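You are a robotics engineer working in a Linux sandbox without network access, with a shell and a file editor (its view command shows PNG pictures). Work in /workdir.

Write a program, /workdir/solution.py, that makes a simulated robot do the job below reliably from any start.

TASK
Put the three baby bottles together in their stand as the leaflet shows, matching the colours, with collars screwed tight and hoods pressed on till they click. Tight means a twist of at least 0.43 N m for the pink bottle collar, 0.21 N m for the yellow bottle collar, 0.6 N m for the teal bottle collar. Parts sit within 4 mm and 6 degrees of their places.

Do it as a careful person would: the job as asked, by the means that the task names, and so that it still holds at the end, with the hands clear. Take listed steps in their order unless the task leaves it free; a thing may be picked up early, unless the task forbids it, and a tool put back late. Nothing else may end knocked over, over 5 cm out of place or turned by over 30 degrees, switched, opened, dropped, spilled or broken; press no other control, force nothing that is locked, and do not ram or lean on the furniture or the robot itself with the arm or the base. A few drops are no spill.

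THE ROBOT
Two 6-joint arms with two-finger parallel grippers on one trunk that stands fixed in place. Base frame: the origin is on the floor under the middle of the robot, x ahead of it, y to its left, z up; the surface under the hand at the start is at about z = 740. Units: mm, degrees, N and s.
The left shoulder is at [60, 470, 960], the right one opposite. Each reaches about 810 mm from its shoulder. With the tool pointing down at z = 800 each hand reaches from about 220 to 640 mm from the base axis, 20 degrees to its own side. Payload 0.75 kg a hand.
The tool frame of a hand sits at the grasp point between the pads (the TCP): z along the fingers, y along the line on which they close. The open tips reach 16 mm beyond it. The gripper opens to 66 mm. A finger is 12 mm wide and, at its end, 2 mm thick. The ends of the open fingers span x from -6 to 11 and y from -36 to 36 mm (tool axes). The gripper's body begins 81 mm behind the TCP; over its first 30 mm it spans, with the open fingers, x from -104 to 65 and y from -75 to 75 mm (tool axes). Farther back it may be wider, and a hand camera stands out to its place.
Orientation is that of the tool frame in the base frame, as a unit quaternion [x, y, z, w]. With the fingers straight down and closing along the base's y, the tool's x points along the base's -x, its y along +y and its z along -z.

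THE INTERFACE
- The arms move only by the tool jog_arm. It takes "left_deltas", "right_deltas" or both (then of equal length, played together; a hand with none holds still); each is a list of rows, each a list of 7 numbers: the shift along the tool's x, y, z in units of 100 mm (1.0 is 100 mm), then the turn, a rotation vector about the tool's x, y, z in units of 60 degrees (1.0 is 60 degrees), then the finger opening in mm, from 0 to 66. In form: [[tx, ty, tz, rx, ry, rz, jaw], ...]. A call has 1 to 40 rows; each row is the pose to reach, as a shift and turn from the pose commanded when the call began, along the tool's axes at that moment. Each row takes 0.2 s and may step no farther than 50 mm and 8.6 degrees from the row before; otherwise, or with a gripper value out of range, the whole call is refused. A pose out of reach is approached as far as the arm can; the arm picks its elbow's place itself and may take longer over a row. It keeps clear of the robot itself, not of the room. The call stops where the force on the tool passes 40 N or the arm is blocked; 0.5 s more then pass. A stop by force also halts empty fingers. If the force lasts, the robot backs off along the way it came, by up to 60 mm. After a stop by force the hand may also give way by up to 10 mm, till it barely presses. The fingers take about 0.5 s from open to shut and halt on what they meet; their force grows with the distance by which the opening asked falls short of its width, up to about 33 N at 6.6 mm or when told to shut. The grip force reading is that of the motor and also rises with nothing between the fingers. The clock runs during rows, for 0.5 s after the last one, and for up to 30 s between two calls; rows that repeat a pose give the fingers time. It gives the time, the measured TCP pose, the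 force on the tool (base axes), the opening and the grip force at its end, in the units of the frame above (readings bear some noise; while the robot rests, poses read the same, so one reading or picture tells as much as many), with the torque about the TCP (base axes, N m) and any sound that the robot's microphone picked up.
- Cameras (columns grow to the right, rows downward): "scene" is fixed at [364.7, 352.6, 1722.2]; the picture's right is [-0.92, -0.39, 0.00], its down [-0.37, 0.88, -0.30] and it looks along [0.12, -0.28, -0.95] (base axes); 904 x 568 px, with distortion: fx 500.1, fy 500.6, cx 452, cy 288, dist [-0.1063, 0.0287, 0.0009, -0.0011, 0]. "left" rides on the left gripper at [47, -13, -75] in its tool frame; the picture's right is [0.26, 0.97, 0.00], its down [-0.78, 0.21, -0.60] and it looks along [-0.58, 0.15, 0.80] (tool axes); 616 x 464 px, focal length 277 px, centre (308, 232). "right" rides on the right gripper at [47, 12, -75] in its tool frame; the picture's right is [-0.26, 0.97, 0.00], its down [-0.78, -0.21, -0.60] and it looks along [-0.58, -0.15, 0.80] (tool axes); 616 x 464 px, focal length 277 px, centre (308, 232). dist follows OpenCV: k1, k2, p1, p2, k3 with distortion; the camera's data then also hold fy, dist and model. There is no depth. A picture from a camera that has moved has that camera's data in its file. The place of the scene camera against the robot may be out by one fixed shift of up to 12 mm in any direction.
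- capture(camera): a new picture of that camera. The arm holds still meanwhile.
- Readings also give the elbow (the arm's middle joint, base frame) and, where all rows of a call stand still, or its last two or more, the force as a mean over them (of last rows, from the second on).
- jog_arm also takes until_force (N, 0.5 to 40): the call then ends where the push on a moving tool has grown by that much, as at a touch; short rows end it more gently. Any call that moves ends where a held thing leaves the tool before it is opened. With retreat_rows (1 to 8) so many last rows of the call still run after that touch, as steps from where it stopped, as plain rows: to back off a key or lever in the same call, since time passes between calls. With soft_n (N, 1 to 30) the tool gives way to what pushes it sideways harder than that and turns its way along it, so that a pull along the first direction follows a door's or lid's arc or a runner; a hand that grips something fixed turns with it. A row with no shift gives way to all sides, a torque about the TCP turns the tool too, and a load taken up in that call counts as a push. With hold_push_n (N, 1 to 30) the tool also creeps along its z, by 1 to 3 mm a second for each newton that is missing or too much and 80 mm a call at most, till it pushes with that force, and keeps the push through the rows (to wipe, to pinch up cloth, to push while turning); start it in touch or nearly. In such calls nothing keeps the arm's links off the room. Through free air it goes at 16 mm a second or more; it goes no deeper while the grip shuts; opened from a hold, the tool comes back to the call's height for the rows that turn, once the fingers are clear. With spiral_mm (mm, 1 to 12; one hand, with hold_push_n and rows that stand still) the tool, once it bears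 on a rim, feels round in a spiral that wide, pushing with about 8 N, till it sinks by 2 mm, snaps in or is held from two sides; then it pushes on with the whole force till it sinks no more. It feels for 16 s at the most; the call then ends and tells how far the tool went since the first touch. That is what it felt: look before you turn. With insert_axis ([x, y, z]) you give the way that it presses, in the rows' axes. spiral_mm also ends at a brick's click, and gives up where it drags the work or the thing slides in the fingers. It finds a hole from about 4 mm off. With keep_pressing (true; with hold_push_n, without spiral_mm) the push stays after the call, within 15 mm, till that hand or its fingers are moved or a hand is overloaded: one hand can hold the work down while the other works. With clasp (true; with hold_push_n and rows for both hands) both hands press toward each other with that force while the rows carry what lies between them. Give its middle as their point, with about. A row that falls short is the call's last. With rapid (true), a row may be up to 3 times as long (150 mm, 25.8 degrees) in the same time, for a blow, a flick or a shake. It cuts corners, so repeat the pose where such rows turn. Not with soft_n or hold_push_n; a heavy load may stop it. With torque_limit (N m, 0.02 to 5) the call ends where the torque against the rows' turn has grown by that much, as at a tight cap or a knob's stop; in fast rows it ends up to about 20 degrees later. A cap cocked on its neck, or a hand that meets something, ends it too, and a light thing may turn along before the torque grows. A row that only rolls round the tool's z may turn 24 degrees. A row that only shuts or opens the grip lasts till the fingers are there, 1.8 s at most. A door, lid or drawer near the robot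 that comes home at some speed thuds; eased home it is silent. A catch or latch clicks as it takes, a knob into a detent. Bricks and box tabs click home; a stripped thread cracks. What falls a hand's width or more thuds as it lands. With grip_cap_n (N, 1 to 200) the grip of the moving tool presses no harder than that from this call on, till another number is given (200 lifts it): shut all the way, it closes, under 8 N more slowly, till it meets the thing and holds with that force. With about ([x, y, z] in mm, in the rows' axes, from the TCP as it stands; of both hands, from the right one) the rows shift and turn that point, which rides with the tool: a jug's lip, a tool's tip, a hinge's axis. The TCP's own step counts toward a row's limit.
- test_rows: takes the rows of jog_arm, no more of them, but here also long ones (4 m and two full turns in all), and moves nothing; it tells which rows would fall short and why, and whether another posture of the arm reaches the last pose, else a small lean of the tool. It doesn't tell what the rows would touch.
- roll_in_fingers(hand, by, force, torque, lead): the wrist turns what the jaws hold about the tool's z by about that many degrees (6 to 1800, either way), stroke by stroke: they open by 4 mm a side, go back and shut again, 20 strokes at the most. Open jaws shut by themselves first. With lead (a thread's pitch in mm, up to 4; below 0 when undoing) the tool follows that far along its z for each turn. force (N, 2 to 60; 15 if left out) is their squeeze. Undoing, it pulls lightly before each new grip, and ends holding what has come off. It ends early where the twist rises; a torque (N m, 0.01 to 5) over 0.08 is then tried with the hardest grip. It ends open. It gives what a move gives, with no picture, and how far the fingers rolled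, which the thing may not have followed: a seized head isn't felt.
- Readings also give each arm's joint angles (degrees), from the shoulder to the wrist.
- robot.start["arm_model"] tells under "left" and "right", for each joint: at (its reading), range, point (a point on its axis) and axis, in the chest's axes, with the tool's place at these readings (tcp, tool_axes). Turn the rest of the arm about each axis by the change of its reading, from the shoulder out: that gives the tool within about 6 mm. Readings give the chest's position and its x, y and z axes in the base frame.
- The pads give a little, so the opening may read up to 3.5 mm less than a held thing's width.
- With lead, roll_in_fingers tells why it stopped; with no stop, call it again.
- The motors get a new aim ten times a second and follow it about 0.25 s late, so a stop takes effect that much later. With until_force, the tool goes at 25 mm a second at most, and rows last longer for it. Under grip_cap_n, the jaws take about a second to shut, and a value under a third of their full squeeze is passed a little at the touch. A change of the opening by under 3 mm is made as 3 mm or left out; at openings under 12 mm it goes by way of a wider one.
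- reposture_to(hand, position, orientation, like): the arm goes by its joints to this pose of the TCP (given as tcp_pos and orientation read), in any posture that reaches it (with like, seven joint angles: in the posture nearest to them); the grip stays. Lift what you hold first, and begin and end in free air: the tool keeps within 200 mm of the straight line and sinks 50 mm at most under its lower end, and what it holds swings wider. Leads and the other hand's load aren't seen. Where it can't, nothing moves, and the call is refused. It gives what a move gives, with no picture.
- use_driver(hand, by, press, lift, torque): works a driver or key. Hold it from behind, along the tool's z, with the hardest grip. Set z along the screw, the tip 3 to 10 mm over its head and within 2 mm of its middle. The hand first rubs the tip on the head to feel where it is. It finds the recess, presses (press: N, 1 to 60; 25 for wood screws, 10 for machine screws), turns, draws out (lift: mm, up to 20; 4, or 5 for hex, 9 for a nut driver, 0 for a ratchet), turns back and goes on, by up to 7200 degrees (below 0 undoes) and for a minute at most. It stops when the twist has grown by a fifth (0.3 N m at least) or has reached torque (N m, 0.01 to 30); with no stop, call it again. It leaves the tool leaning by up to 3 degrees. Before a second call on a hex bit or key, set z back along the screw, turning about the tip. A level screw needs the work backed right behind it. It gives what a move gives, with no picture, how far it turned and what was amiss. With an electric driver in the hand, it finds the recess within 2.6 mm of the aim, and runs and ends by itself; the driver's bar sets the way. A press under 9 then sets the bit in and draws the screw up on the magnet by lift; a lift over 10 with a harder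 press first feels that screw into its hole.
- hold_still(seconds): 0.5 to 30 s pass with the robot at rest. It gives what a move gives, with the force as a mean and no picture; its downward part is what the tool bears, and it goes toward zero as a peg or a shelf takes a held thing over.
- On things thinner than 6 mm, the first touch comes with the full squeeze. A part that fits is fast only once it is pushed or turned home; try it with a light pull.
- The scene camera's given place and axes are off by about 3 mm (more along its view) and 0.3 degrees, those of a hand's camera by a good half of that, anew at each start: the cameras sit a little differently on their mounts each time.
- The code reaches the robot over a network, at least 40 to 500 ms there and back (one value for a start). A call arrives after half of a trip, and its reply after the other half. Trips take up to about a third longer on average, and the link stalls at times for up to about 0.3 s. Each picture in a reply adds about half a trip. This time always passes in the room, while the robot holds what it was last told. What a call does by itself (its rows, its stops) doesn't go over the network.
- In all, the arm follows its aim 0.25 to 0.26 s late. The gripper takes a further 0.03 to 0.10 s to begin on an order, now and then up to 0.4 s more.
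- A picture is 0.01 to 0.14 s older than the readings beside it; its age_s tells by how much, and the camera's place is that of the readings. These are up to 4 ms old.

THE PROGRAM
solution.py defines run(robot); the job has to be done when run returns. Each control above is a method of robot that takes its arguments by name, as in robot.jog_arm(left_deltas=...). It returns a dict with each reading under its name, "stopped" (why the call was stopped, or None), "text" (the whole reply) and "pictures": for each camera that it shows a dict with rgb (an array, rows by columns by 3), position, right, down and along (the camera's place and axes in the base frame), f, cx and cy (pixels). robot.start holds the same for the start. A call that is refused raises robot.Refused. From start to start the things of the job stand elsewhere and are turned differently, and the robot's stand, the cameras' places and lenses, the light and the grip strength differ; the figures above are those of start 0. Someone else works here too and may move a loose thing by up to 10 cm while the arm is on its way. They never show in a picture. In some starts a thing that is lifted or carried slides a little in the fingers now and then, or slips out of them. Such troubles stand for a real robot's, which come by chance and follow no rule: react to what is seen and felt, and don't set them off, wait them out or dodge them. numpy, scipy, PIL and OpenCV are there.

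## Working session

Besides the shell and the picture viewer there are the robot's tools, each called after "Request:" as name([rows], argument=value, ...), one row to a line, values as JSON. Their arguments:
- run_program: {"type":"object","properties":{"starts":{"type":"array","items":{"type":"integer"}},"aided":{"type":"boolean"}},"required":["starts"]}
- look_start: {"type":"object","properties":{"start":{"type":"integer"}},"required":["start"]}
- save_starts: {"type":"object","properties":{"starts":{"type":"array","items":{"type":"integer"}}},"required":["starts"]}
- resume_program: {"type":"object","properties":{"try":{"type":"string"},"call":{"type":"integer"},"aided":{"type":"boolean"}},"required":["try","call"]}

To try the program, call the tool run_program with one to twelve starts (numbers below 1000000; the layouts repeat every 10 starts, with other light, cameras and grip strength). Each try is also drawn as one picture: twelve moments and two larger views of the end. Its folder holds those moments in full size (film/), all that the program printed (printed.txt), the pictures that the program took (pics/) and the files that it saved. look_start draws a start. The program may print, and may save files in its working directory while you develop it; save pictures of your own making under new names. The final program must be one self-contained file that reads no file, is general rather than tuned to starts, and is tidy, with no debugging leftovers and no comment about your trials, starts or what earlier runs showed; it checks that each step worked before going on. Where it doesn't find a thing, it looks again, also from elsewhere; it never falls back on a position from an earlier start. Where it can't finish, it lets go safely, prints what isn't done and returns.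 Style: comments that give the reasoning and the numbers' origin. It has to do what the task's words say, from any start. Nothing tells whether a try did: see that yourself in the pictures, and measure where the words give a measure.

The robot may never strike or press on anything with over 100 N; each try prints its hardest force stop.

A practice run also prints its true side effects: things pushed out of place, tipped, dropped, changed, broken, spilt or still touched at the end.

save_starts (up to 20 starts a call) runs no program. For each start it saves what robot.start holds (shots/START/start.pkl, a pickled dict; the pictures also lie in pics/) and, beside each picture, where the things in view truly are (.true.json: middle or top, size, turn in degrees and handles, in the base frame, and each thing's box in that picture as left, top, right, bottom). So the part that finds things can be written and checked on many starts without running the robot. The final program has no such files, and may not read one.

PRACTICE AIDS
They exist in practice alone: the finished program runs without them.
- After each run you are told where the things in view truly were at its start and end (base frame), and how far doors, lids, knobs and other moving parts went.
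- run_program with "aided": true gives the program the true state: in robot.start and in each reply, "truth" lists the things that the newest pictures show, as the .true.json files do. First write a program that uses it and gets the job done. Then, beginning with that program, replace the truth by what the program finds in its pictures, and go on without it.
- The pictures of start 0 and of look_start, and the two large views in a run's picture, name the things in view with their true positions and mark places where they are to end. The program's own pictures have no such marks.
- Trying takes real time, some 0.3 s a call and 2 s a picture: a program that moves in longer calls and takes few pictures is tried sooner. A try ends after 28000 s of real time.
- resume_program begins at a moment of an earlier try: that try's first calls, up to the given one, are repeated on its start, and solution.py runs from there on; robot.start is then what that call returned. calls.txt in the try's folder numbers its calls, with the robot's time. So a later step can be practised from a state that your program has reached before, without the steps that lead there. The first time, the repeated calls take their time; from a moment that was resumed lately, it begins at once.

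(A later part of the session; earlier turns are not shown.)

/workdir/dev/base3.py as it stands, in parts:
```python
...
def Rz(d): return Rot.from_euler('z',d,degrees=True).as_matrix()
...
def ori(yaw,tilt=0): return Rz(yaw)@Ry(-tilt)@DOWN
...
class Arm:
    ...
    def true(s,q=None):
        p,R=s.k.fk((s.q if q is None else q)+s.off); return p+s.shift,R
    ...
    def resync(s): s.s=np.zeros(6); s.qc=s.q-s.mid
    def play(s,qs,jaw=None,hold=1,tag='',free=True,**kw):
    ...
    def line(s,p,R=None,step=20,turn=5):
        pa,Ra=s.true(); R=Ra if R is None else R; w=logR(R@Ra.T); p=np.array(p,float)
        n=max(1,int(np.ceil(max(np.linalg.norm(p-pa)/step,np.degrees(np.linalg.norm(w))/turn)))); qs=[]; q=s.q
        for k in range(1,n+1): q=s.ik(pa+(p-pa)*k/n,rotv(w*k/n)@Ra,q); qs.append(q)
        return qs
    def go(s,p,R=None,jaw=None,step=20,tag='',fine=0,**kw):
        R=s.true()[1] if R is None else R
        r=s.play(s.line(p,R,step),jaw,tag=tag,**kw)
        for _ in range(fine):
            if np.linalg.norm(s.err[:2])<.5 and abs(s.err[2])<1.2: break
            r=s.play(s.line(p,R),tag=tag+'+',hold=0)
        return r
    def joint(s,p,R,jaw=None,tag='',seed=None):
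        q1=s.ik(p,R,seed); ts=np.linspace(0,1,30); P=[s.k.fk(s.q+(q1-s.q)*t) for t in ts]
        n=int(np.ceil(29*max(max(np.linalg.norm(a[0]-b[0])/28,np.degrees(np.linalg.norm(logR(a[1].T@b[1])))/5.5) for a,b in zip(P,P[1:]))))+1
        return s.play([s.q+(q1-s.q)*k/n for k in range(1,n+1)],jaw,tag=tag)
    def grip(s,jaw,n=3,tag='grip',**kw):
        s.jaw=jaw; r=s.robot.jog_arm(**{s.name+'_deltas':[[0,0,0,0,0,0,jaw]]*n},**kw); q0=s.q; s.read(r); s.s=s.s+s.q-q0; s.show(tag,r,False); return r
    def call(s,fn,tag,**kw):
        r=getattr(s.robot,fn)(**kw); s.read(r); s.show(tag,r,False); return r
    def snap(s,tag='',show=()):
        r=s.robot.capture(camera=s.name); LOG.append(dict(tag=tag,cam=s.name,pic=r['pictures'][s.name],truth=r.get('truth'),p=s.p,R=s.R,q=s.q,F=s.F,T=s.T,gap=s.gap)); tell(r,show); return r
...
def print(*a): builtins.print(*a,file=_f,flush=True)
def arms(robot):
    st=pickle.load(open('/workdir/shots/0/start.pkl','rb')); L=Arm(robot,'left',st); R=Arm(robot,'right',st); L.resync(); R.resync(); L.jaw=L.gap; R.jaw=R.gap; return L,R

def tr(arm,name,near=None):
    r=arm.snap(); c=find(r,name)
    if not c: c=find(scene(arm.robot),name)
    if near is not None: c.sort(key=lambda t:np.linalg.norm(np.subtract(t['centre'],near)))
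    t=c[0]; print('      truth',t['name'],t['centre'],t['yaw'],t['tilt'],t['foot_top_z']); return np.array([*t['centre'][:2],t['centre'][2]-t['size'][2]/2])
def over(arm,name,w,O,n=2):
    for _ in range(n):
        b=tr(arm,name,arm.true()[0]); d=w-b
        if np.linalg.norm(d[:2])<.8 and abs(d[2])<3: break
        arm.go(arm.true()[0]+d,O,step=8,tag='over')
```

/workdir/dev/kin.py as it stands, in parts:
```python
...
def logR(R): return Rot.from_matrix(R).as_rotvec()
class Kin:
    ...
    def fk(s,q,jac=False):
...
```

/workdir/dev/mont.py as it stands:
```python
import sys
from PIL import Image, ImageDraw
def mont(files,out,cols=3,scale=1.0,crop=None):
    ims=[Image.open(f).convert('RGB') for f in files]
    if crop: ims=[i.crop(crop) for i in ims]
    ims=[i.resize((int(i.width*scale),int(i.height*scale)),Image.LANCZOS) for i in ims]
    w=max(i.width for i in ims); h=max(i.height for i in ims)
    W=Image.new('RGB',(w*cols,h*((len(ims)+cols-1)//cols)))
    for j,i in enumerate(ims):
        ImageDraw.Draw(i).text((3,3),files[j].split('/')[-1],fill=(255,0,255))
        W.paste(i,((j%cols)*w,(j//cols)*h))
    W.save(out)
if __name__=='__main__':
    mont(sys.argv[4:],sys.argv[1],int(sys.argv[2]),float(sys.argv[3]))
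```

```bash
cd /workdir; cut -c1-250 runs/010_start0/log.txt | sed 's/truth teal b//'
```

```text
l back q6 75.0 t 145.2 at [382.2   1.5 877.1] F [-0.2  0.2  1.5] T [10  2  0] gap 65.9 gf 0.1 
      right T [-0.2, 0.05, -0.03] [-2.7, -3.0, 5.1]
l grip t 146.8 at [383.    2.7 877.1] F [ 3.1 -1.9  7.3] T [37 16 -2] gap 44.9 gf 32.9 
l turn q6 -83.5 t 150.6 at [380.6   1.5 875.6] F [-2.9  4.7  0.5] T [35 15  9] gap 44.9 gf 33.2 
      right T [-0.32, 0.03, 0.0] [-2.7, -5.4, 6.0]
      ottle collar [381.0, 3.0, 868.0] 117.0 0 [858.0, 878.0]
      aby bottle [381.0, 3.0, 805.0] -89.0 0 [746.0, 864.0]
l grip t 152.8 at [380.9   1.7 875.6] F [-1.5  0.8  0.1] T [-12   0   1] gap 60.1 gf 0.1 
l back q6 75.2 t 155.0 at [380.9   0.7 875.8] F [-5.4  8.5  0.1] T [-5 -4  1] gap 60.1 gf 0.1 
      right T [-0.18, 0.03, -0.04] [-2.0, -3.4, 5.5]
l grip t 156.6 at [380.8   1.8 875.9] F [-3.5  3.5  4.4] T [21  0  1] gap 46.0 gf 33.2 
l turn q6 -83.6 t 160.9 at [383.5   3.5 874.8] F [-5.5  9.4  0.4] T [9 1 8] gap 46.0 gf 32.9 
      right T [-0.11, 0.13, -0.12] [-3.1, -3.6, 5.8]
      ottle collar [382.0, 3.0, 867.0] -42.0 1 [856.0, 878.0]
      aby bottle [381.0, 3.0, 805.0] -89.0 1 [746.0, 865.0]
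l grip t 163.1 at [383.8   3.7 874.8] F [-0.1  0.7 -0.7] T [-11   0   2] gap 59.8 gf 0.0 
l back q6 75.0 t 165.3 at [382.2   1.7 874.3] F [-6.3  9.4 -0.3] T [-17  -9  -2] gap 59.8 gf 0.1 
      right T [0.04, 0.01, -0.06] [-2.5, -4.0, 4.4]
l grip t 166.9 at [382.2   1.9 874.2] F [-1.   3.2  3.2] T [16 -6 -4] gap 46.4 gf 32.9 
l turn q6 -83.7 t 171.1 at [382.7   2.4 873.4] F [0.4 1.6 0.1] T [24 12  4] gap 46.4 gf 32.8 
      right T [-0.34, 0.06, -0.13] [-1.6, -4.0, 6.3]
      ottle collar [382.0, 3.0, 866.0] 158.0 0 [856.0, 876.0]
      aby bottle [382.0, 3.0, 806.0] -88.0 0 [747.0, 865.0]
l grip t 172.9 at [382.4   2.2 873.4] F [-1.7  2.2  1. ] T [16  3  3] gap 60.5 gf 0.0 
l back q6 75.3 t 175.2 at [381.9   1.1 875.1] F [ 3.6 -2.9  1.3] T [13  6 -2] gap 60.5 gf 0.0 
      right T [0.06, -0.02, -0.04] [-2.4, -4.2, 3.4]
l grip t 176.8 at [381.3   1.8 872.7] F [-3.3  4.8  0.5] T [-4  7  1] gap 45.1 gf 33.1 
l turn q6 -83.9 t 181.8 at [382.    3.3 871.3] F [-1.4  4.3 -0.2] T [31  7  4] gap 45.1 gf 32.5 
      right T [-0.2, 0.01, -0.07] [-1.0, -4.1, 6.2]
      ottle collar [382.0, 3.0, 864.0] -2.0 1 [854.0, 875.0]
      aby bottle [381.0, 3.0, 805.0] -88.0 1 [746.0, 865.0]
l grip t 183.5 at [382.2   2.2 871.2] F [ 2.4 -2.9 -0.8] T [16  5  2] gap 60.1 gf 0.0 
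l back q6 75.0 t 185.8 at [382.    2.  871.2] F [-2.6  3.5  0.4] T [ 7 -2 -1] gap 60.1 gf 0.1 
      right T [0.15, -0.03, -0.05] [-2.4, -3.2, 2.8]
l grip t 187.4 at [381.8   2.1 871.3] F [-4.   5.2 -0.7] T [-7  7 -5] gap 45.8 gf 33.3 
l turn q6 -3.7 t 190.3 at [382.2   2.6 870.4] F [ 1.  -2.   3.8] T [-17  -6  -8] gap 45.8 gf 33.2 stopped in row 10 (left hand): the torque grew by the amount asked; the commanded pose is now the measured one stopped in row 10 (left hand): the torque
      right T [0.25, -0.14, 0.05] [0.6, 0.8, -2.1]
      ottle collar [382.0, 3.0, 863.0] -80.0 1 [853.0, 874.0]
      aby bottle [381.0, 3.0, 805.0] -88.0 1 [746.0, 865.0]
l grip t 192.1 at [382.4   2.8 870.4] F [ 1.9 -4.2 -0.1] T [-7  7 -1] gap 59.6 gf 0.1 
      ottle collar [382.0, 3.0, 863.0] -80.0 1 [853.0, 874.0]
l back q6 56.4 t 193.6 at [382.1   2.8 870.5] F [ 2.3 -3.3  0. ] T [-5 -4 -1] gap 59.6 gf 0.0 
      right T [-0.16, 0.06, -0.02] [0.9, 1.0, 0.6]
l grip t 195.2 at [382.1   2.8 870.6] F [-1.2  0.8  1.2] T [-11 -17   1] gap 45.8 gf 33.3 
l tight q6 54.6 t 196.2 at [382.2   2.9 870.5] F [-0.6  2.1 -1.1] T [ -1 -16   8] gap 45.8 gf 33.6 
      right T [0.0, -0.02, -0.13] [0.3, 1.5, -2.2]
      ottle collar [382.0, 3.0, 863.0] -82.0 1 [853.0, 874.0]
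      aby bottle [381.0, 3.0, 805.0] -88.0 1 [746.0, 865.0]
l tight q6 51.5 t 197.6 at [382.3   2.9 870.6] F [0.4 1.2 0. ] T [-13 -15   7] gap 45.8 gf 33.1 
      right T [0.02, -0.06, -0.07] [-0.4, 2.3, 2.5]
      ottle collar [382.0, 3.0, 863.0] -86.0 1 [853.0, 874.0]
l tight q6 48.7 t 198.8 at [382.3   2.8 870.6] F [ 1.9 -3.1  3.3] T [-5  9  7] gap 45.8 gf 32.9 
      right T [0.05, -0.03, -0.13] [0.1, 1.8, -3.4]
      ottle collar [382.0, 3.0, 863.0] -88.0 1 [853.0, 874.0]
l tight q6 46.1 t 200.0 at [382.3   2.9 870.5] F [-2.4  3.2 -0.2] T [ -7 -19  30] gap 45.8 gf 32.8 
      right T [-0.05, -0.08, -0.3] [-0.5, 1.9, 0.8]
      ottle collar [382.0, 3.0, 863.0] -91.0 1 [853.0, 874.0]
l tight q6 43.3 t 201.2 at [382.3   2.9 870.5] F [ 1.  -2.9  1.6] T [-10   7  36] gap 45.8 gf 33.3 
      right T [0.1, -0.12, -0.26] [-0.4, 1.4, -2.4]
      ottle collar [382.0, 3.0, 863.0] -94.0 1 [853.0, 874.0]
l tight q6 41.1 t 202.4 at [382.3   2.9 870.5] F [ 1.5 -3.1  0.8] T [-9 13 52] gap 45.8 gf 33.6 
      right T [0.09, -0.15, -0.45] [0.1, 1.8, -2.2]
      ottle collar [382.0, 3.0, 863.0] -96.0 1 [853.0, 874.0]
      aby bottle [381.0, 3.0, 805.0] -88.0 1 [746.0, 865.0]
l tight q6 38.5 t 203.8 at [382.3   2.9 870.5] F [ 3.6 -6.1  2.5] T [ 1 17 57] gap 45.8 gf 33.1 
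      right T [0.07, -0.14, -0.49] [0.7, 2.0, -3.1]
      ottle collar [382.0, 3.0, 863.0] -98.0 1 [853.0, 874.0]
l tight q6 34.2 t 205.0 at [382.4   2.9 870.6] F [ 1.6 -3.6  2.6] T [-15  -4  27] gap 45.6 gf 32.9 
      right T [0.29, 0.01, -0.19] [0.3, 1.7, -3.6]
      ottle collar [382.0, 3.0, 863.0] -102.0 1 [853.0, 874.0]
l tight q6 32.3 t 206.2 at [382.7   2.8 870.5] F [ 1.9 -4.1  2.7] T [ 12 -13  50] gap 45.6 gf 32.4 
      right T [0.01, 0.05, -0.46] [-0.1, 0.3, -3.0]
      ottle collar [383.0, 3.0, 863.0] -104.0 1 [853.0, 874.0]
l tight q6 29.7 t 207.4 at [382.8   2.4 870.6] F [ 3.7 -5.9  1.6] T [-1 15 70] gap 45.6 gf 32.8 
      right T [0.07, -0.09, -0.58] [0.1, 2.8, -1.4]
      ottle collar [383.0, 3.0, 863.0] -106.0 1 [853.0, 874.0]
l tight q6 25.7 t 208.6 at [382.8   2.8 870.6] F [-0.8  1.2  0.5] T [ -6 -17  43] gap 45.4 gf 31.8 
      right T [-0.23, 0.11, -0.4] [-0.8, 2.0, 1.6]
      ottle collar [383.0, 3.0, 863.0] -109.0 1 [853.0, 874.0]
      aby bottle [382.0, 3.0, 805.0] -88.0 1 [746.0, 865.0]
l tight q6 23.9 t 210.0 at [382.8   2.7 870.6] F [ 2.7 -5.4  1.5] T [-11   4  71] gap 45.4 gf 32.0 
      right T [-0.02, 0.12, -0.66] [0.4, 2.4, -0.7]
      ottle collar [383.0, 2.0, 863.0] -110.0 1 [853.0, 874.0]
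l tight q6 21.4 t 211.2 at [383.1   2.6 870.6] F [ 3.7 -6.3  2.1] T [ 2 10 83] gap 45.4 gf 31.6 
      right T [-0.02, -0.04, -0.73] [-0.5, 2.8, -0.5]
      ottle collar [383.0, 3.0, 863.0] -112.0 1 [853.0, 874.0]
l tight q6 18.9 t 212.4 at [383.1   2.5 870.7] F [-0.6 -0.5  1.6] T [ -2  -9 100] gap 45.1 gf 31.5 
      right T [-0.14, -0.05, -0.86] [0.3, 3.4, -0.9]
      ottle collar [383.0, 3.0, 863.0] -113.0 1 [853.0, 874.0]
l tight q6 13.3 t 213.6 at [382.5   2.1 870.5] F [  9.1 -12.9   4.9] T [-16   2  17] gap 45.1 gf 30.4 
      right T [0.26, 0.02, -0.18] [0.5, 1.5, -3.4]
      ottle collar [382.0, 2.0, 863.0] -119.0 1 [852.0, 874.0]
l tight q6 11.7 t 214.8 at [381.7   2.6 870.4] F [ 1.2 -2.9  2.7] T [-6  1 67] gap 45.1 gf 30.9 
      right T [0.09, -0.07, -0.56] [0.4, 1.7, -2.3]
      ottle collar [381.0, 3.0, 863.0] -120.0 1 [853.0, 874.0]
      aby bottle [380.0, 3.0, 805.0] -90.0 1 [746.0, 865.0]
l tight q6 9.2 t 216.2 at [381.7   2.5 870.4] F [ 1.1 -4.5  1.7] T [-5  8 73] gap 45.1 gf 31.3 
      right T [0.14, -0.11, -0.66] [0.8, 3.5, -2.2]
      ottle collar [381.0, 3.0, 863.0] -122.0 1 [853.0, 874.0]
l tight q6 6.3 t 217.4 at [381.7   2.4 870.5] F [ 0.5 -3.5  2.4] T [-6  7 80] gap 45.1 gf 31.0 
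      right T [0.13, -0.14, -0.68] [0.9, 3.5, -3.2]
      ottle collar [381.0, 2.0, 863.0] -125.0 1 [853.0, 874.0]
l tight q6 3.2 t 218.7 at [381.6   2.1 870.4] F [ 0.2 -3.6  2.9] T [-4  7 82] gap 45.1 gf 30.4 
      right T [0.13, -0.17, -0.73] [0.0, 3.9, -3.3]
      ottle collar [381.0, 2.0, 863.0] -128.0 1 [853.0, 874.0]
l tight q6 0.8 t 219.9 at [381.2   1.7 870.3] F [-1.1 -1.4  0.6] T [ 3  3 94] gap 44.9 gf 30.9 
      right T [0.1, -0.15, -0.87] [0.4, 5.2, -1.7]
      ottle collar [381.0, 2.0, 863.0] -130.0 1 [853.0, 874.0]
l tight q6 -3.5 t 221.2 at [379.8   0.7 870.6] F [-2.3  0.4  0.5] T [-8  1 57] gap 44.9 gf 31.1 
      right T [0.04, -0.03, -0.46] [0.1, 3.8, -0.2]
      ottle collar [380.0, 1.0, 863.0] -134.0 1 [853.0, 874.0]
      aby bottle [378.0, 0.0, 805.0] -97.0 1 [746.0, 865.0]
l tight q6 -6.5 t 222.6 at [379.2   0.  870.7] F [-6.3  5.9 -0.3] T [-46  -5  68] gap 44.9 gf 30.8 
      right T [-0.18, 0.07, -0.7] [0.3, 4.4, 2.4]
      ottle collar [379.0, 0.0, 864.0] -137.0 1 [853.0, 875.0]
l tight q6 -8.2 t 224.3 at [378.8  -0.1 871.2] F [-2.7  0.2  0.7] T [-20  -2  96] gap 44.9 gf 30.3 
      right T [0.06, -0.19, -0.84] [-0.4, 2.4, -0.7]
      ottle collar [378.0, 0.0, 864.0] -139.0 1 [853.0, 875.0]
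l tight q6 -11.2 t 225.7 at [379.1  -0.3 871.1] F [ 2.5 -8.6  3.4] T [12 32 97] gap 44.9 gf 31.1 
      right T [-0.12, -0.08, -0.95] [-1.3, 2.0, -2.0]
      ottle collar [379.0, -1.0, 864.0] -140.0 2 [853.0, 875.0]
l tight q6 -15.6 t 227.0 at [378.6  -0.4 871.8] F [-9.5  9.9 -1. ] T [-34 -16  54] gap 45.1 gf 30.9 
      right T [-0.33, 0.24, -0.56] [-0.7, 2.3, 3.0]
      ottle collar [378.0, -1.0, 865.0] -145.0 1 [854.0, 876.0]
l tight q6 -17.6 t 228.2 at [378.7  -0.9 872. ] F [ 1.6 -7.9  2.4] T [18 12 88] gap 44.9 gf 30.6 
      right T [-0.07, -0.09, -0.8] [0.3, 1.5, -0.4]
      ottle collar [379.0, -1.0, 865.0] -147.0 2 [854.0, 876.0]
      aby bottle [377.0, -2.0, 807.0] -104.0 2 [747.0, 867.0]
l tight q6 -19.8 t 229.6 at [378.3  -0.8 871.9] F [-7.6  4.6  0. ] T [-14 -15 115] gap 45.1 gf 30.5 
      right T [-0.07, -0.07, -0.98] [-0.4, 5.2, -0.1]
      ottle collar [378.0, -2.0, 865.0] -148.0 2 [854.0, 876.0]
l tight q6 -24.2 t 230.8 at [376.6  -2.2 872. ] F [-2.3 -2.6 -0.4] T [-11  18  79] gap 45.1 gf 30.6 
      right T [-0.32, 0.08, -0.85] [-1.6, 4.0, 2.3]
      ottle collar [377.0, -3.0, 865.0] -152.0 2 [854.0, 876.0]
l tight q6 -27.0 t 232.0 at [375.5  -2.8 872. ] F [-6.7  3.5  0. ] T [-28  14  68] gap 45.1 gf 30.7 
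      right T [-0.36, 0.07, -0.69] [-1.1, 4.3, 2.8]
      ottle collar [376.0, -4.0, 865.0] -155.0 2 [854.0, 876.0]
l tight q6 -28.8 t 233.2 at [375.6  -3.  872.1] F [-8.7  5.5  0.4] T [-28   8 101] gap 45.1 gf 31.5 
      right T [-0.21, -0.08, -0.95] [0.0, 5.0, 2.6]
      ottle collar [376.0, -4.0, 865.0] -157.0 2 [854.0, 876.0]
```

```bash
cd /workdir; grep -n ' 21[01]\.' runs/010_start0/calls.txt; cat > dev/e9.py <<'EOF'
def main(robot):
    L,R=arms(robot); L.grip(66,3); R.grip(66,3); L.resync(); R.resync()
    L.go(L.true()[0]+60*UP); L.joint([330,330,1000],ori(-30,0)); R.go(R.true()[0]+140*UP)
    C=tr(R,'teal bottle collar')
    c=np.array([577.,-303,745]); O=ori(18,25); ax=O[:,0]*3; gz=28
    R.joint([400,-100,980],ori(50,30)); R.joint(c+130*UP,O); R.go(c+70*UP-ax,O,fine=1); R.snap('hood'); R.go(c+gz*UP-ax,O,step=12); R.grip(0,5,grip_cap_n=12); tr(R,'teal bottle hood')
    rel=R.true()[1].T@(c-R.true()[0]); Rr=R.true()[1]
    R.go(c+210*UP-ax,O); O=Rz(38)@Rr; w=C+13*UP
    R.joint(w+60*UP-O@rel,O); over(R,'teal bottle hood',w+40*UP,O)
    R.go(R.true()[0]-24*UP,O,step=5,tag='in',free=False); tr(R,'teal bottle hood')
    for k in range(6):
        R.go(R.true()[0]-4*UP,O,step=2,tag='in',free=False); tr(R,'teal bottle hood')
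        if R.err[2]>3: break
    R.grip(66,3); tr(R,'teal bottle hood'); R.go(R.true()[0]+70*UP); c=tr(R,'teal bottle hood'); R.joint([300,-300,950],ori(40,10))
    O=ori(-55,0); ax=O[:,0]*3
    L.joint(c+95*UP-ax,O,jaw=12); L.snap('s'); L.go(c+66*UP-ax,O,fine=1); L.snap('s')
    for k in range(12):
        L.play(L.line(L.true()[0]-3*UP,O,1.5),tag='press',free=False) if k==0 else L.call('jog_arm','press',left_deltas=[[0,0,.015,0,0,0,12],[0,0,.03,0,0,0,12],[0,0,.03,0,0,0,12]]); tr(L,'teal bottle hood')
        if L.F[2]>32: break
    print(L.r['text'],list(L.r))
    L.call('jog_arm','up',left_deltas=[[0,0,-.1*k,0,0,0,12] for k in range(1,8)]); tr(L,'teal bottle hood'); tr(L,'teal bottle collar')
EOF
cat dev/kin.py dev/base3.py dev/e9.py > solution.py
```

```text
154:154 210.0 s jog_arm
155:155 210.1 s capture
156:156 211.2 s jog_arm
157:157 211.3 s capture
```

Request:
resume_program(try="010_start0", call=157, aided=true)

```text
start 0: the program crashed; ended at 264 s after 39 calls; force stops 0; side effects: none; picture: runs/011_start0/film.png
truly, at the start (base frame, mm): wooden bottle stand middle [478.0, 73.0, 758.0], turned -101.0 degrees; pink baby bottle middle [553.0, 382.0, 804.0], turned -97.0 degrees; bottle teat middle [458.0, 309.0, 766.0], turned -97.0 degrees; yellow baby bottle middle [637.0, 372.0, 804.0], turned -72.0 degrees; bottle teat middle [543.0, 299.0, 766.0], turned -97.0 degrees; teal baby bottle middle [468.0, 392.0, 804.0], turned -47.0 degrees; bottle teat middle [627.0, 289.0, 766.0], turned -97.0 degrees; pink bottle collar middle [605.0, -228.0, 755.0], turned -110.0 degrees; pink bottle hood middle [418.0, -244.0, 766.0], turned -110.0 degrees; yellow bottle collar middle [445.0, -169.0, 755.0], turned -110.0 degrees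; yellow bottle hood middle [497.0, -274.0, 766.0], turned -110.0 degrees; teal bottle collar middle [525.0, -199.0, 755.0], turned -110.0 degrees; teal bottle hood middle [577.0, -303.0, 766.0], turned -110.0 degrees; drying tray middle [548.0, 342.0, 747.0], turned -97.0 degrees; drying tray middle [511.0, -236.0, 747.0], turned -110.0 degrees
truly, at the end (base frame, mm): wooden bottle stand middle [334.0, 78.0, 758.0], turned -58.0 degrees; pink baby bottle middle [553.0, 382.0, 804.0], turned -97.0 degrees; bottle teat middle [382.0, 3.0, 878.0], turned -131.0 degrees; yellow baby bottle middle [637.0, 372.0, 804.0], turned -72.0 degrees; bottle teat middle [543.0, 299.0, 766.0], turned -97.0 degrees; teal baby bottle middle [381.0, 3.0, 805.0], turned -88.0 degrees; bottle teat middle [627.0, 289.0, 766.0], turned -97.0 degrees; pink bottle collar middle [605.0, -228.0, 755.0], turned -110.0 degrees; pink bottle hood middle [418.0, -244.0, 766.0], turned -110.0 degrees; yellow bottle collar middle [445.0, -169.0, 755.0], turned -110.0 degrees; yellow bottle hood middle [497.0, -274.0, 766.0], turned -110.0 degrees; teal bottle collar middle [381.0, 3.0, 863.0], turned -112.0 degrees; teal bottle hood middle [381.0, 3.0, 889.0], turned -79.0 degrees; drying tray middle [511.0, -236.0, 747.0], turned -110.0 degrees; drying tray middle [548.0, 342.0, 747.0], turned -97.0 degrees
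Traceback (most recent call last):
  File "solution.py", line 104, in run
    try: main(robot)
         ~~~~^^^^^^^
  File "solution.py", line 137, in main
    L.joint(c+95*UP-ax,O,jaw=12); L.snap('s'); L.go(c+66*UP-ax,O,fine=1); L.snap('s')
    ~~~~~~~^^^^^^^^^^^^^^^^^^^^^
  File "solution.py", line 87, in joint
    q1=s.ik(p,R,seed); ts=np.linspace(0,1,30); P=[s.k.fk(s.q+(q1-s.q)*t) for t in ts]
  File "solution.py", line 52, in ik
    if q is None: raise RuntimeError(f'unreachable {s.name} {p}')
                  ^^^^^^^^^^^^^^^^^^^^^^^^^^^^^^^^^^^^^^^^^^^^^^^
RuntimeError: unreachable left [382.7   0.5 962.5]
```

```bash
cd /workdir; cut -c1-250 runs/011_start0/log.txt | sed 's/truth teal b//' | grep -v '^left_\|^right_\|^chest'
```

```text
l grip t 212.8 at [383.5   3.1 870.5] F [ 3.7 -3.3  0.3] T [0 3 2] gap 65.9 gf 0.1 
r grip t 214.3 at [383.1   0.3 803.7] F [ 0.4 -0.9 -0.6] T [ 7 -3  5] gap 65.9 gf 0.1 
l  t 216.1 at [382.5   2.8 929.3] err [-1.  -0.3 -1.2] [ 0.3  0.2 -0. ] F [-9.2 14.1 -2.8] T [-15  -4   0] gap 65.9 gf 0.0 
l  t 220.1 at [ 329.4  332.2 1001.5] err [-0.6  2.2  1.6] [-0.4 -0.3 -0.4] F [ 7.  -3.8  2.1] T [14 14  1] gap 65.9 gf 0.1 
r  t 222.3 at [380.4   1.  939.3] err [-2.7  0.8 -4.4] [-0.3  0.2  0.5] F [-0.2  0.2 -5.6] T [19 -1 -2] gap 65.9 gf 0.1 
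      ottle collar [381.0, 3.0, 863.0] -112.0 0 [853.0, 873.0]
r  t 225.8 at [ 400.  -100.7  978.9] err [-0.1 -0.7 -1.1] [ 0.2 -0.1 -0. ] F [ 0.6  0.4 -4.8] T [ 13 -11   0] gap 65.9 gf 0.2 
r  t 229.0 at [ 575.  -302.7  874.8] err [-2.   0.3 -0.2] [ 0.2  0.2 -0.2] F [-8.  -2.2  0.9] T [-4 22 -6] gap 65.9 gf 0.0 
r  t 230.4 at [ 580.  -302.5  817.9] err [ 0.4 -0.3  1.6] [-0.1  0.   0.2] F [1.7 0.8 2.2] T [-6 21 -4] gap 65.9 gf 0.0 
r + t 231.2 at [ 579.2 -302.2  815. ] err [-0.4 -0.  -1.3] [ 0.1  0.3 -0.2] F [0.3 0.2 1.7] T [-10  19   5] gap 65.9 gf 0.1 
r  t 233.1 at [ 579.8 -300.5  774.6] err [0.2 1.7 0.4] [-0.  -0.3  0.1] F [1.3 0.8 3.2] T [-12  17   3] gap 65.9 gf 0.1 
r grip t 236.1 at [ 579.3 -300.4  773.5] F [-0.3 -1.   2.1] T [ 7  0 -6] gap 43.5 gf 9.2 
      ottle hood [576.0, -300.0, 766.0] -111.0 0 [745.0, 788.0]
r  t 239.2 at [ 580.6 -303.4  953.8] err [ 1.  -1.2 -2.5] [0.3 0.1 0. ] F [-0.6 -0.2 -5.3] T [ 12 -16   0] gap 43.3 gf 10.2 
r  t 243.0 at [382.5   6.5 954.1] err [ 1.2  0.1 -0.4] [-1.  -0.4 -0.2] F [-2.  -4.9  0.2] T [-14  12   1] gap 42.8 gf 9.7 
      ottle hood [382.0, 4.0, 949.0] -76.0 1 [927.0, 971.0]
r over t 244.6 at [381.1   5.3 930.2] err [-0.4 -0.2 -2.3] [0.2 0.2 0. ] F [1.5 2.7 3.1] T [-21   5  -4] gap 42.8 gf 9.6 
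      ottle hood [380.0, 3.0, 925.0] -76.0 0 [904.0, 947.0]
r over t 245.8 at [383.6   4.3 932.6] err [ 1.6 -1.  -0.1] [-0.  -0.2 -0.3] F [-4.4 -5.7 -1. ] T [ 1  2 -1] gap 42.8 gf 9.3 
r in t 248.1 at [384.1   4.6 909.9] err [0.5 0.3 1.2] [0.2 0.  0.2] F [0.8 1.1 3.5] T [-21   8  -1] gap 44.3 gf 13.4 
      ottle hood [383.0, 2.0, 905.0] -76.0 0 [883.0, 927.0]
r in t 249.5 at [384.3   4.5 907.2] err [ 0.2 -0.   1.3] [0.1 0.1 0.2] F [0.8 1.3 3.1] T [-19  17  -3] gap 44.3 gf 13.3 
      ottle hood [383.0, 2.0, 902.0] -76.0 0 [881.0, 924.0]
r in t 250.9 at [383.8   4.1 904.7] err [-0.5 -0.4  1.5] [0.  0.1 0.2] F [ 0.1 -0.4  3. ] T [-16  15   0] gap 44.3 gf 13.7 
      ottle hood [383.0, 2.0, 900.0] -76.0 0 [878.0, 921.0]
r in t 252.3 at [383.8   4.1 903.4] err [-0.   0.   2.7] [0.1 0.1 0. ] F [0.5 0.3 2.2] T [-16  14   0] gap 44.3 gf 13.9 
      ottle hood [383.0, 2.0, 898.0] -76.0 0 [877.0, 920.0]
r in t 253.8 at [383.6   4.  902.3] err [-0.2 -0.2  2.9] [0.2 0.1 0. ] F [2.3 1.4 4.5] T [-15  12  -1] gap 44.3 gf 13.2 
      ottle hood [382.0, 2.0, 897.0] -76.0 0 [876.0, 919.0]
r in t 255.2 at [383.6   4.3 900.1] err [0.  0.3 1.8] [0.1 0.1 0.1] F [-0.1  0.9  3.9] T [-10  13  -2] gap 44.3 gf 13.3 
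      ottle hood [382.0, 2.0, 895.0] -76.0 0 [874.0, 917.0]
r in t 256.6 at [383.8   5.1 899.6] err [0.2 0.8 3.5] [ 0.4 -0.1 -0. ] F [1.8 2.6 6.1] T [-20  25   1] gap 44.3 gf 13.8 
      ottle hood [383.0, 3.0, 895.0] -76.0 0 [873.0, 916.0]
r grip t 258.2 at [383.6   4.3 898.5] F [1.1 0.8 3.7] T [-13  16  -4] gap 65.9 gf 0.0 
      ottle hood [381.0, 3.0, 889.0] -79.0 0 [868.0, 911.0]
r  t 260.0 at [382.2   5.4 967.5] err [-1.5  1.1 -1. ] [-0.3  0.1  0.4] F [ 0.5 -1.1 -4.7] T [ 23 -11   5] gap 65.9 gf 0.1 
      ottle hood [381.0, 3.0, 889.0] -79.0 0 [868.0, 911.0]
r  t 263.8 at [ 300.  -297.3  953.5] err [-0.   2.7  3.5] [ 1.2 -0.6 -0.2] F [4.2 5.3 0.6] T [0 2 1] gap 65.9 gf 0.0 
```

```bash
cd /workdir; tail -1 runs/011_start0/calls.txt; cat > dev/e10.py <<'EOF'
def main(robot):
    L,R=arms(robot); c=np.array([381,3,868.])
    O=ori(-55,8); ax=O[:,0]*3+O[:,2]*16
    L.joint(c+80*UP-ax,O,jaw=12); L.snap('s'); L.go(c+50*UP-ax,O,fine=1); L.snap('s')
    L.play(L.line(L.true()[0]-3*UP,O,1.5),tag='press',free=False); d=O.T@-UP/100
    for k in range(14):
        L.call('jog_arm','press',left_deltas=[[*map(float,d*s),0,0,0,12] for s in (1.5,3,3)]); tr(L,'teal bottle hood')
        if 'click' in L.r['text']: print(L.r['text'],list(L.r))
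        if L.F[2]>30: break
    L.call('jog_arm','up',left_deltas=[[0,0,-.1*k,0,0,0,12] for k in range(1,8)]); tr(L,'teal bottle hood'); tr(L,'teal bottle collar')
EOF
cat dev/kin.py dev/base3.py dev/e10.py > solution.py
```

```text
196 263.8 s jog_arm
```

Request:
resume_program(try="011_start0", call=196, aided=true)

```text
start 0: the program ran to its end; ended at 293 s after 37 calls; force stops 0; side effects: none; picture: runs/012_start0/film.png
truly, at the start (base frame, mm): wooden bottle stand middle [478.0, 73.0, 758.0], turned -101.0 degrees; pink baby bottle middle [553.0, 382.0, 804.0], turned -97.0 degrees; bottle teat middle [458.0, 309.0, 766.0], turned -97.0 degrees; yellow baby bottle middle [637.0, 372.0, 804.0], turned -72.0 degrees; bottle teat middle [543.0, 299.0, 766.0], turned -97.0 degrees; teal baby bottle middle [468.0, 392.0, 804.0], turned -47.0 degrees; bottle teat middle [627.0, 289.0, 766.0], turned -97.0 degrees; pink bottle collar middle [605.0, -228.0, 755.0], turned -110.0 degrees; pink bottle hood middle [418.0, -244.0, 766.0], turned -110.0 degrees; yellow bottle collar middle [445.0, -169.0, 755.0], turned -110.0 degrees; yellow bottle hood middle [497.0, -274.0, 766.0], turned -110.0 degrees; teal bottle collar middle [525.0, -199.0, 755.0], turned -110.0 degrees; teal bottle hood middle [577.0, -303.0, 766.0], turned -110.0 degrees; drying tray middle [548.0, 342.0, 747.0], turned -97.0 degrees; drying tray middle [511.0, -236.0, 747.0], turned -110.0 degrees
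truly, at the end (base frame, mm): wooden bottle stand middle [334.0, 78.0, 758.0], turned -58.0 degrees; pink baby bottle middle [553.0, 382.0, 804.0], turned -97.0 degrees; yellow baby bottle middle [637.0, 372.0, 804.0], turned -72.0 degrees; bottle teat middle [543.0, 299.0, 766.0], turned -97.0 degrees; teal baby bottle middle [381.0, 3.0, 805.0], turned -89.0 degrees; bottle teat middle [627.0, 289.0, 766.0], turned -97.0 degrees; pink bottle collar middle [605.0, -228.0, 755.0], turned -110.0 degrees; pink bottle hood middle [418.0, -244.0, 766.0], turned -110.0 degrees; yellow bottle collar middle [445.0, -169.0, 755.0], turned -110.0 degrees; yellow bottle hood middle [497.0, -274.0, 766.0], turned -110.0 degrees; teal bottle collar middle [381.0, 3.0, 863.0], turned -113.0 degrees; teal bottle hood middle [381.0, 4.0, 889.0], turned -67.0 degrees; drying tray middle [511.0, -236.0, 747.0], turned -110.0 degrees; drying tray middle [548.0, 342.0, 747.0], turned -97.0 degrees
```

```bash
cd /workdir; cut -c1-450 runs/012_start0/log.txt | sed 's/truth teal b//' | grep -v '^left_\|^right_\|^chest'
```

```text
l  t 267.5 at [382.9   2.5 965.4] err [1.5 0.1 1.2] [ 0.4 -0.4  0. ] F [-8.6 12.6 -4.2] T [-15   1  -4] gap 12.4 gf 0.0 
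l  t 268.9 at [380.6   3.  929.9] err [-0.8  0.6 -4.4] [0.2 0.1 0.1] F [ 10.8 -13.6   1.6] T [16  7 -5] gap 12.4 gf 0.0 
l + t 269.8 at [381.3   3.2 933.7] err [-0.2  0.8 -0.5] [0.2 0.2 0.1] F [-1.6 -0.2 -4.6] T [-10 -11   2] gap 12.4 gf 0.0 
l press t 271.2 at [381.4   3.3 930.5] err [ 0.2  0.1 -0.3] [-0.2 -0.3 -0.1] F [  9.8 -12.7   1.2] T [ 9 16  0] gap 12.4 gf 0.1 
l press t 272.4 at [381.2   3.4 928.8] F [ 6.4 -8.1 -0.5] T [ 7 13  2] gap 12.4 gf 0.0 
      ottle hood [381.0, 3.0, 889.0] -67.0 0 [868.0, 911.0]
l press t 273.8 at [381.5   2.9 927.6] F [  9.  -12.1   2.6] T [ 9 16  2] gap 12.4 gf 0.0 
      ottle hood [381.0, 3.0, 889.0] -67.0 0 [868.0, 911.0]
l press t 275.2 at [381.6   2.8 927.8] F [ 6.4 -8.4  2.6] T [13 14  4] gap 12.4 gf 0.1 
      ottle hood [381.0, 3.0, 889.0] -67.0 0 [868.0, 911.0]
l press t 276.6 at [382.    2.3 927.7] F [  6.9 -11.2   4.7] T [14 16  1] gap 12.4 gf 0.1 
      ottle hood [382.0, 2.0, 889.0] -67.0 0 [867.0, 910.0]
l press t 278.0 at [382.    2.5 927.6] F [ 8.  -9.7  6.2] T [17 17  2] gap 12.4 gf 0.1 
      ottle hood [382.0, 2.0, 889.0] -67.0 0 [867.0, 910.0]
l press t 279.4 at [382.8   1.4 927.7] F [ 7.4 -9.   7.3] T [17 19  5] gap 12.4 gf 0.1 
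      ottle hood [382.0, 1.0, 889.0] -67.0 1 [867.0, 911.0]
l press t 280.8 at [382.5   1.7 927.8] F [ 4.8 -6.9  7.8] T [10 18  1] gap 12.4 gf 0.2 
      ottle hood [382.0, 1.0, 889.0] -67.0 1 [867.0, 911.0]
l press t 282.2 at [382.7   1.5 927.7] F [ 6.2 -9.2  9.4] T [17 16  1] gap 12.4 gf 0.1 
      ottle hood [382.0, 1.0, 889.0] -67.0 1 [867.0, 911.0]
l press t 283.6 at [383.1   1.2 927.8] F [ 4.5 -6.1 11.2] T [20 17  0] gap 12.4 gf 0.1 
      ottle hood [383.0, 1.0, 889.0] -67.0 1 [867.0, 911.0]
l press t 285.1 at [383.2   1.  927.9] F [ 4.5 -6.9 13.1] T [21 19  2] gap 12.4 gf 0.0 
      ottle hood [383.0, 0.0, 889.0] -67.0 1 [867.0, 911.0]
l press t 286.4 at [384.1   0.  928.1] F [ 4.  -6.3 15.9] T [25 16  2] gap 12.4 gf 0.1 
      ottle hood [384.0, 0.0, 889.0] -67.0 2 [867.0, 911.0]
l press t 287.9 at [384.2  -0.3 928.3] F [ 4.7 -5.9 15.2] T [24 18  2] gap 12.4 gf 0.0 
      ottle hood [384.0, -1.0, 889.0] -67.0 2 [867.0, 912.0]
l press t 289.3 at [384.7  -1.  928.4] F [ 4.4 -4.7 18.2] T [25 17  6] gap 12.4 gf 0.1 
      ottle hood [384.0, -1.0, 889.0] -67.0 2 [867.0, 912.0]
l press t 290.7 at [385.2  -1.6 928.4] F [ 4.5 -5.  19.7] T [26 18  1] gap 12.4 gf 0.0 
      ottle hood [385.0, -2.0, 889.0] -67.0 3 [866.0, 912.0]
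l up t 292.9 at [374.8  12.9 953.7] F [-0.1  0.2 -5.3] T [-14 -14  -4] gap 12.4 gf 0.1 
      ottle hood [381.0, 4.0, 889.0] -67.0 0 [868.0, 910.0]
      ottle collar [381.0, 3.0, 863.0] -113.0 0 [853.0, 873.0]
```

```bash
cd /workdir; cat > dev/e10.py <<'EOF'
def main(robot):
    L,R=arms(robot); c=np.array([381,3,868.])
    O=ori(-55,8); ax=O[:,0]*3+O[:,2]*16
    L.joint(c+80*UP-ax,O,jaw=12); L.snap('s'); L.go(c+50*UP-ax,O,fine=1); L.snap('s')
    L.play(L.line(L.true()[0]-7*UP,O,2),tag='press',free=False)
    K=np.array([43,160,150,10,37,10.4])*1000; qc=L.qc.copy(); q0=L.q.copy(); c0=qc.copy()
    for k in range(14):
        J=L.k.fk(L.q,True)[2]; p0,R0=L.k.fk(qc); qc=qc+J[:3].T@(-3*UP)/K; p,Rr=L.k.fk(qc)
        r=L.call('jog_arm','press',left_deltas=[[float(x) for x in (*(R0.T@(p-p0)/100),*(np.degrees(logR(R0.T@Rr))/60),12)]]*2); tr(L,'teal bottle hood')
        print('   lag',np.round(np.degrees(qc-c0-L.q+q0),2).tolist(),'tau',np.round(-J.T@np.r_[L.F,L.T*1000]/1000,2).tolist())
        if 'click' in L.r['text']: print(L.r['text'],list(L.r))
        if L.F[2]>34: break
    L.s=L.q-qc-L.mid; L.go(L.true()[0]+40*UP,O); tr(L,'teal bottle hood'); tr(L,'teal bottle collar')
EOF
cat dev/kin.py dev/base3.py dev/e10.py > solution.py
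```

```text
(no output)
```

Request:
resume_program(try="011_start0", call=196, aided=true)

```text
start 0: the program crashed; ended at 281 s after 23 calls; force stops 0; side effects: feeder hood teal is still touched; picture: runs/013_start0/film.png
truly, at the start (base frame, mm): wooden bottle stand middle [478.0, 73.0, 758.0], turned -101.0 degrees; pink baby bottle middle [553.0, 382.0, 804.0], turned -97.0 degrees; bottle teat middle [458.0, 309.0, 766.0], turned -97.0 degrees; yellow baby bottle middle [637.0, 372.0, 804.0], turned -72.0 degrees; bottle teat middle [543.0, 299.0, 766.0], turned -97.0 degrees; teal baby bottle middle [468.0, 392.0, 804.0], turned -47.0 degrees; bottle teat middle [627.0, 289.0, 766.0], turned -97.0 degrees; pink bottle collar middle [605.0, -228.0, 755.0], turned -110.0 degrees; pink bottle hood middle [418.0, -244.0, 766.0], turned -110.0 degrees; yellow bottle collar middle [445.0, -169.0, 755.0], turned -110.0 degrees; yellow bottle hood middle [497.0, -274.0, 766.0], turned -110.0 degrees; teal bottle collar middle [525.0, -199.0, 755.0], turned -110.0 degrees; teal bottle hood middle [577.0, -303.0, 766.0], turned -110.0 degrees; drying tray middle [548.0, 342.0, 747.0], turned -97.0 degrees; drying tray middle [511.0, -236.0, 747.0], turned -110.0 degrees
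truly, at the end (base frame, mm): wooden bottle stand middle [334.0, 78.0, 758.0], turned -58.0 degrees; pink baby bottle middle [553.0, 382.0, 804.0], turned -97.0 degrees; yellow baby bottle middle [637.0, 372.0, 804.0], turned -72.0 degrees; bottle teat middle [543.0, 299.0, 766.0], turned -97.0 degrees; teal baby bottle middle [379.0, 5.0, 806.0], turned -89.0 degrees; bottle teat middle [627.0, 289.0, 766.0], turned -97.0 degrees; pink bottle collar middle [605.0, -228.0, 755.0], turned -110.0 degrees; pink bottle hood middle [418.0, -244.0, 766.0], turned -110.0 degrees; yellow bottle collar middle [445.0, -169.0, 755.0], turned -110.0 degrees; yellow bottle hood middle [497.0, -274.0, 766.0], turned -110.0 degrees; teal bottle collar middle [378.0, 6.0, 864.0], turned -113.0 degrees; teal bottle hood middle [378.0, 7.0, 889.0], turned -67.0 degrees; drying tray middle [511.0, -236.0, 747.0], turned -110.0 degrees; drying tray middle [548.0, 342.0, 747.0], turned -97.0 degrees
Traceback (most recent call last):
  File "solution.py", line 104, in run
    try: main(robot)
         ~~~~^^^^^^^
  File "solution.py", line 134, in main
    L.s=L.q-qc-L.mid; L.go(L.true()[0]+40*UP,O); tr(L,'teal bottle hood'); tr(L,'teal bottle collar')
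                      ~~~~^^^^^^^^^^^^^^^^^^^^^
  File "solution.py", line 81, in go
    r=s.play(s.line(p,R,step),jaw,tag=tag,**kw)
  File "solution.py", line 64, in play
    r=s.robot.jog_arm(**{s.name+'_deltas':rows},**kw); s.read(r); dqc=qc-s.qc; s.qc=qc; dq=s.q-q0
Refused: row 1 steps farther than a row can; nothing moved
```

```bash
cd /workdir; cut -c1-450 runs/013_start0/log.txt | sed 's/truth teal b//' | grep -v '^left_\|^right_\|^chest'
```

```text
l  t 267.5 at [382.9   2.5 965.4] err [1.5 0.1 1.2] [ 0.4 -0.4  0. ] F [-8.6 12.6 -4.2] T [-15   1  -4] gap 12.4 gf 0.0 
l  t 268.9 at [380.6   3.  929.9] err [-0.8  0.6 -4.4] [0.2 0.1 0.1] F [ 10.8 -13.6   1.6] T [16  7 -5] gap 12.4 gf 0.0 
l + t 269.8 at [381.3   3.2 933.7] err [-0.2  0.8 -0.5] [0.2 0.2 0.1] F [-1.6 -0.2 -4.6] T [-10 -11   2] gap 12.4 gf 0.0 
l press t 271.6 at [381.5   3.1 929.6] err [ 0.3 -0.1  2.9] [-0.1 -0.3 -0.2] F [ 7.6 -9.5  0.8] T [ 9 16  0] gap 12.4 gf 0.1 
l press t 272.6 at [380.7   4.2 927.3] F [  7.8 -11.7   5.5] T [13 17 -4] gap 12.6 gf 0.3 
      ottle hood [381.0, 3.0, 889.0] -67.0 1 [867.0, 911.0]
   lag [-0.02, 0.9, -0.6, 0.06, 0.75, -0.01] tau [-0.22, 3.34, 4.65, -0.1, 2.72, 0.03]
l press t 273.8 at [380.4   4.3 927.1] F [ 7.1 -9.4  8.1] T [ 4 -7  1] gap 12.6 gf 0.2 
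      ottle hood [380.0, 4.0, 889.0] -67.0 1 [867.0, 911.0]
   lag [-0.04, 1.61, -0.46, 0.11, 1.02, -0.09] tau [0.25, 4.97, 5.24, 0.2, 2.54, 0.0]
l press t 275.0 at [379.9   5.3 927.2] F [ 7.2 -9.4  9.6] T [0 2 0] gap 12.6 gf 0.4 
      ottle hood [380.0, 4.0, 889.0] -67.0 2 [866.0, 911.0]
   lag [-0.02, 2.27, -0.13, 0.15, 0.87, 0.1] tau [0.29, 5.8, 5.72, 0.12, 2.57, -0.0]
l press t 276.2 at [378.9   6.2 926.8] F [ 1.1 -1.5 13.8] T [-4 -9  1] gap 12.6 gf 0.3 
      ottle hood [379.0, 5.0, 889.0] -67.0 3 [866.0, 912.0]
   lag [-0.04, 2.93, 0.09, 0.17, 0.75, 0.09] tau [0.03, 7.91, 4.95, 0.09, 0.78, -0.0]
l press t 277.4 at [378.7   6.6 926.8] F [ 7.8 -9.9 17.8] T [22 15  2] gap 12.6 gf 0.6 
      ottle hood [379.0, 5.0, 889.0] -67.0 3 [866.0, 912.0]
   lag [-0.04, 3.65, 0.25, 0.21, 0.94, 0.09] tau [0.43, 10.15, 8.26, 0.2, 2.63, -0.02]
l press t 278.7 at [378.3   7.4 926.8] F [ 7.4 -9.7 22.9] T [16 13 -1] gap 12.6 gf 0.4 
      ottle hood [379.0, 6.0, 889.0] -67.0 3 [866.0, 912.0]
   lag [-0.03, 4.46, 0.25, 0.25, 1.17, 0.09] tau [0.28, 13.05, 9.88, 0.15, 2.72, 0.01]
l press t 279.9 at [377.7   8.  926.7] F [ 3.5 -3.3 26.6] T [ 7  0 -3] gap 12.6 gf 0.0  heard: snap
      ottle hood [378.0, 7.0, 889.0] -67.0 2 [866.0, 911.0]
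   lag [-0.03, 5.06, 0.6, 0.29, 1.05, 0.09] tau [0.52, 15.0, 9.54, 0.3, 1.47, 0.04]
l press t 281.1 at [377.7   8.3 926.7] F [  8.4 -12.3  34.1] T [21 14 -5] gap 12.6 gf 0.3 
      ottle hood [378.0, 7.0, 889.0] -67.0 2 [866.0, 911.0]
   lag [-0.02, 5.67, 0.97, 0.34, 1.07, 0.09] tau [-0.14, 19.32, 14.01, 0.07, 3.44, 0.05]
```

```bash
cd /workdir; python3 dev/mont.py tmp/a.png 4 0.5 $(for n in 1 2 3 4 5 6 7 8 9 10 11 12 13 15 17 19; do echo shots/$n/pics/000_scene.png; done)
```

```text
(no output)
```

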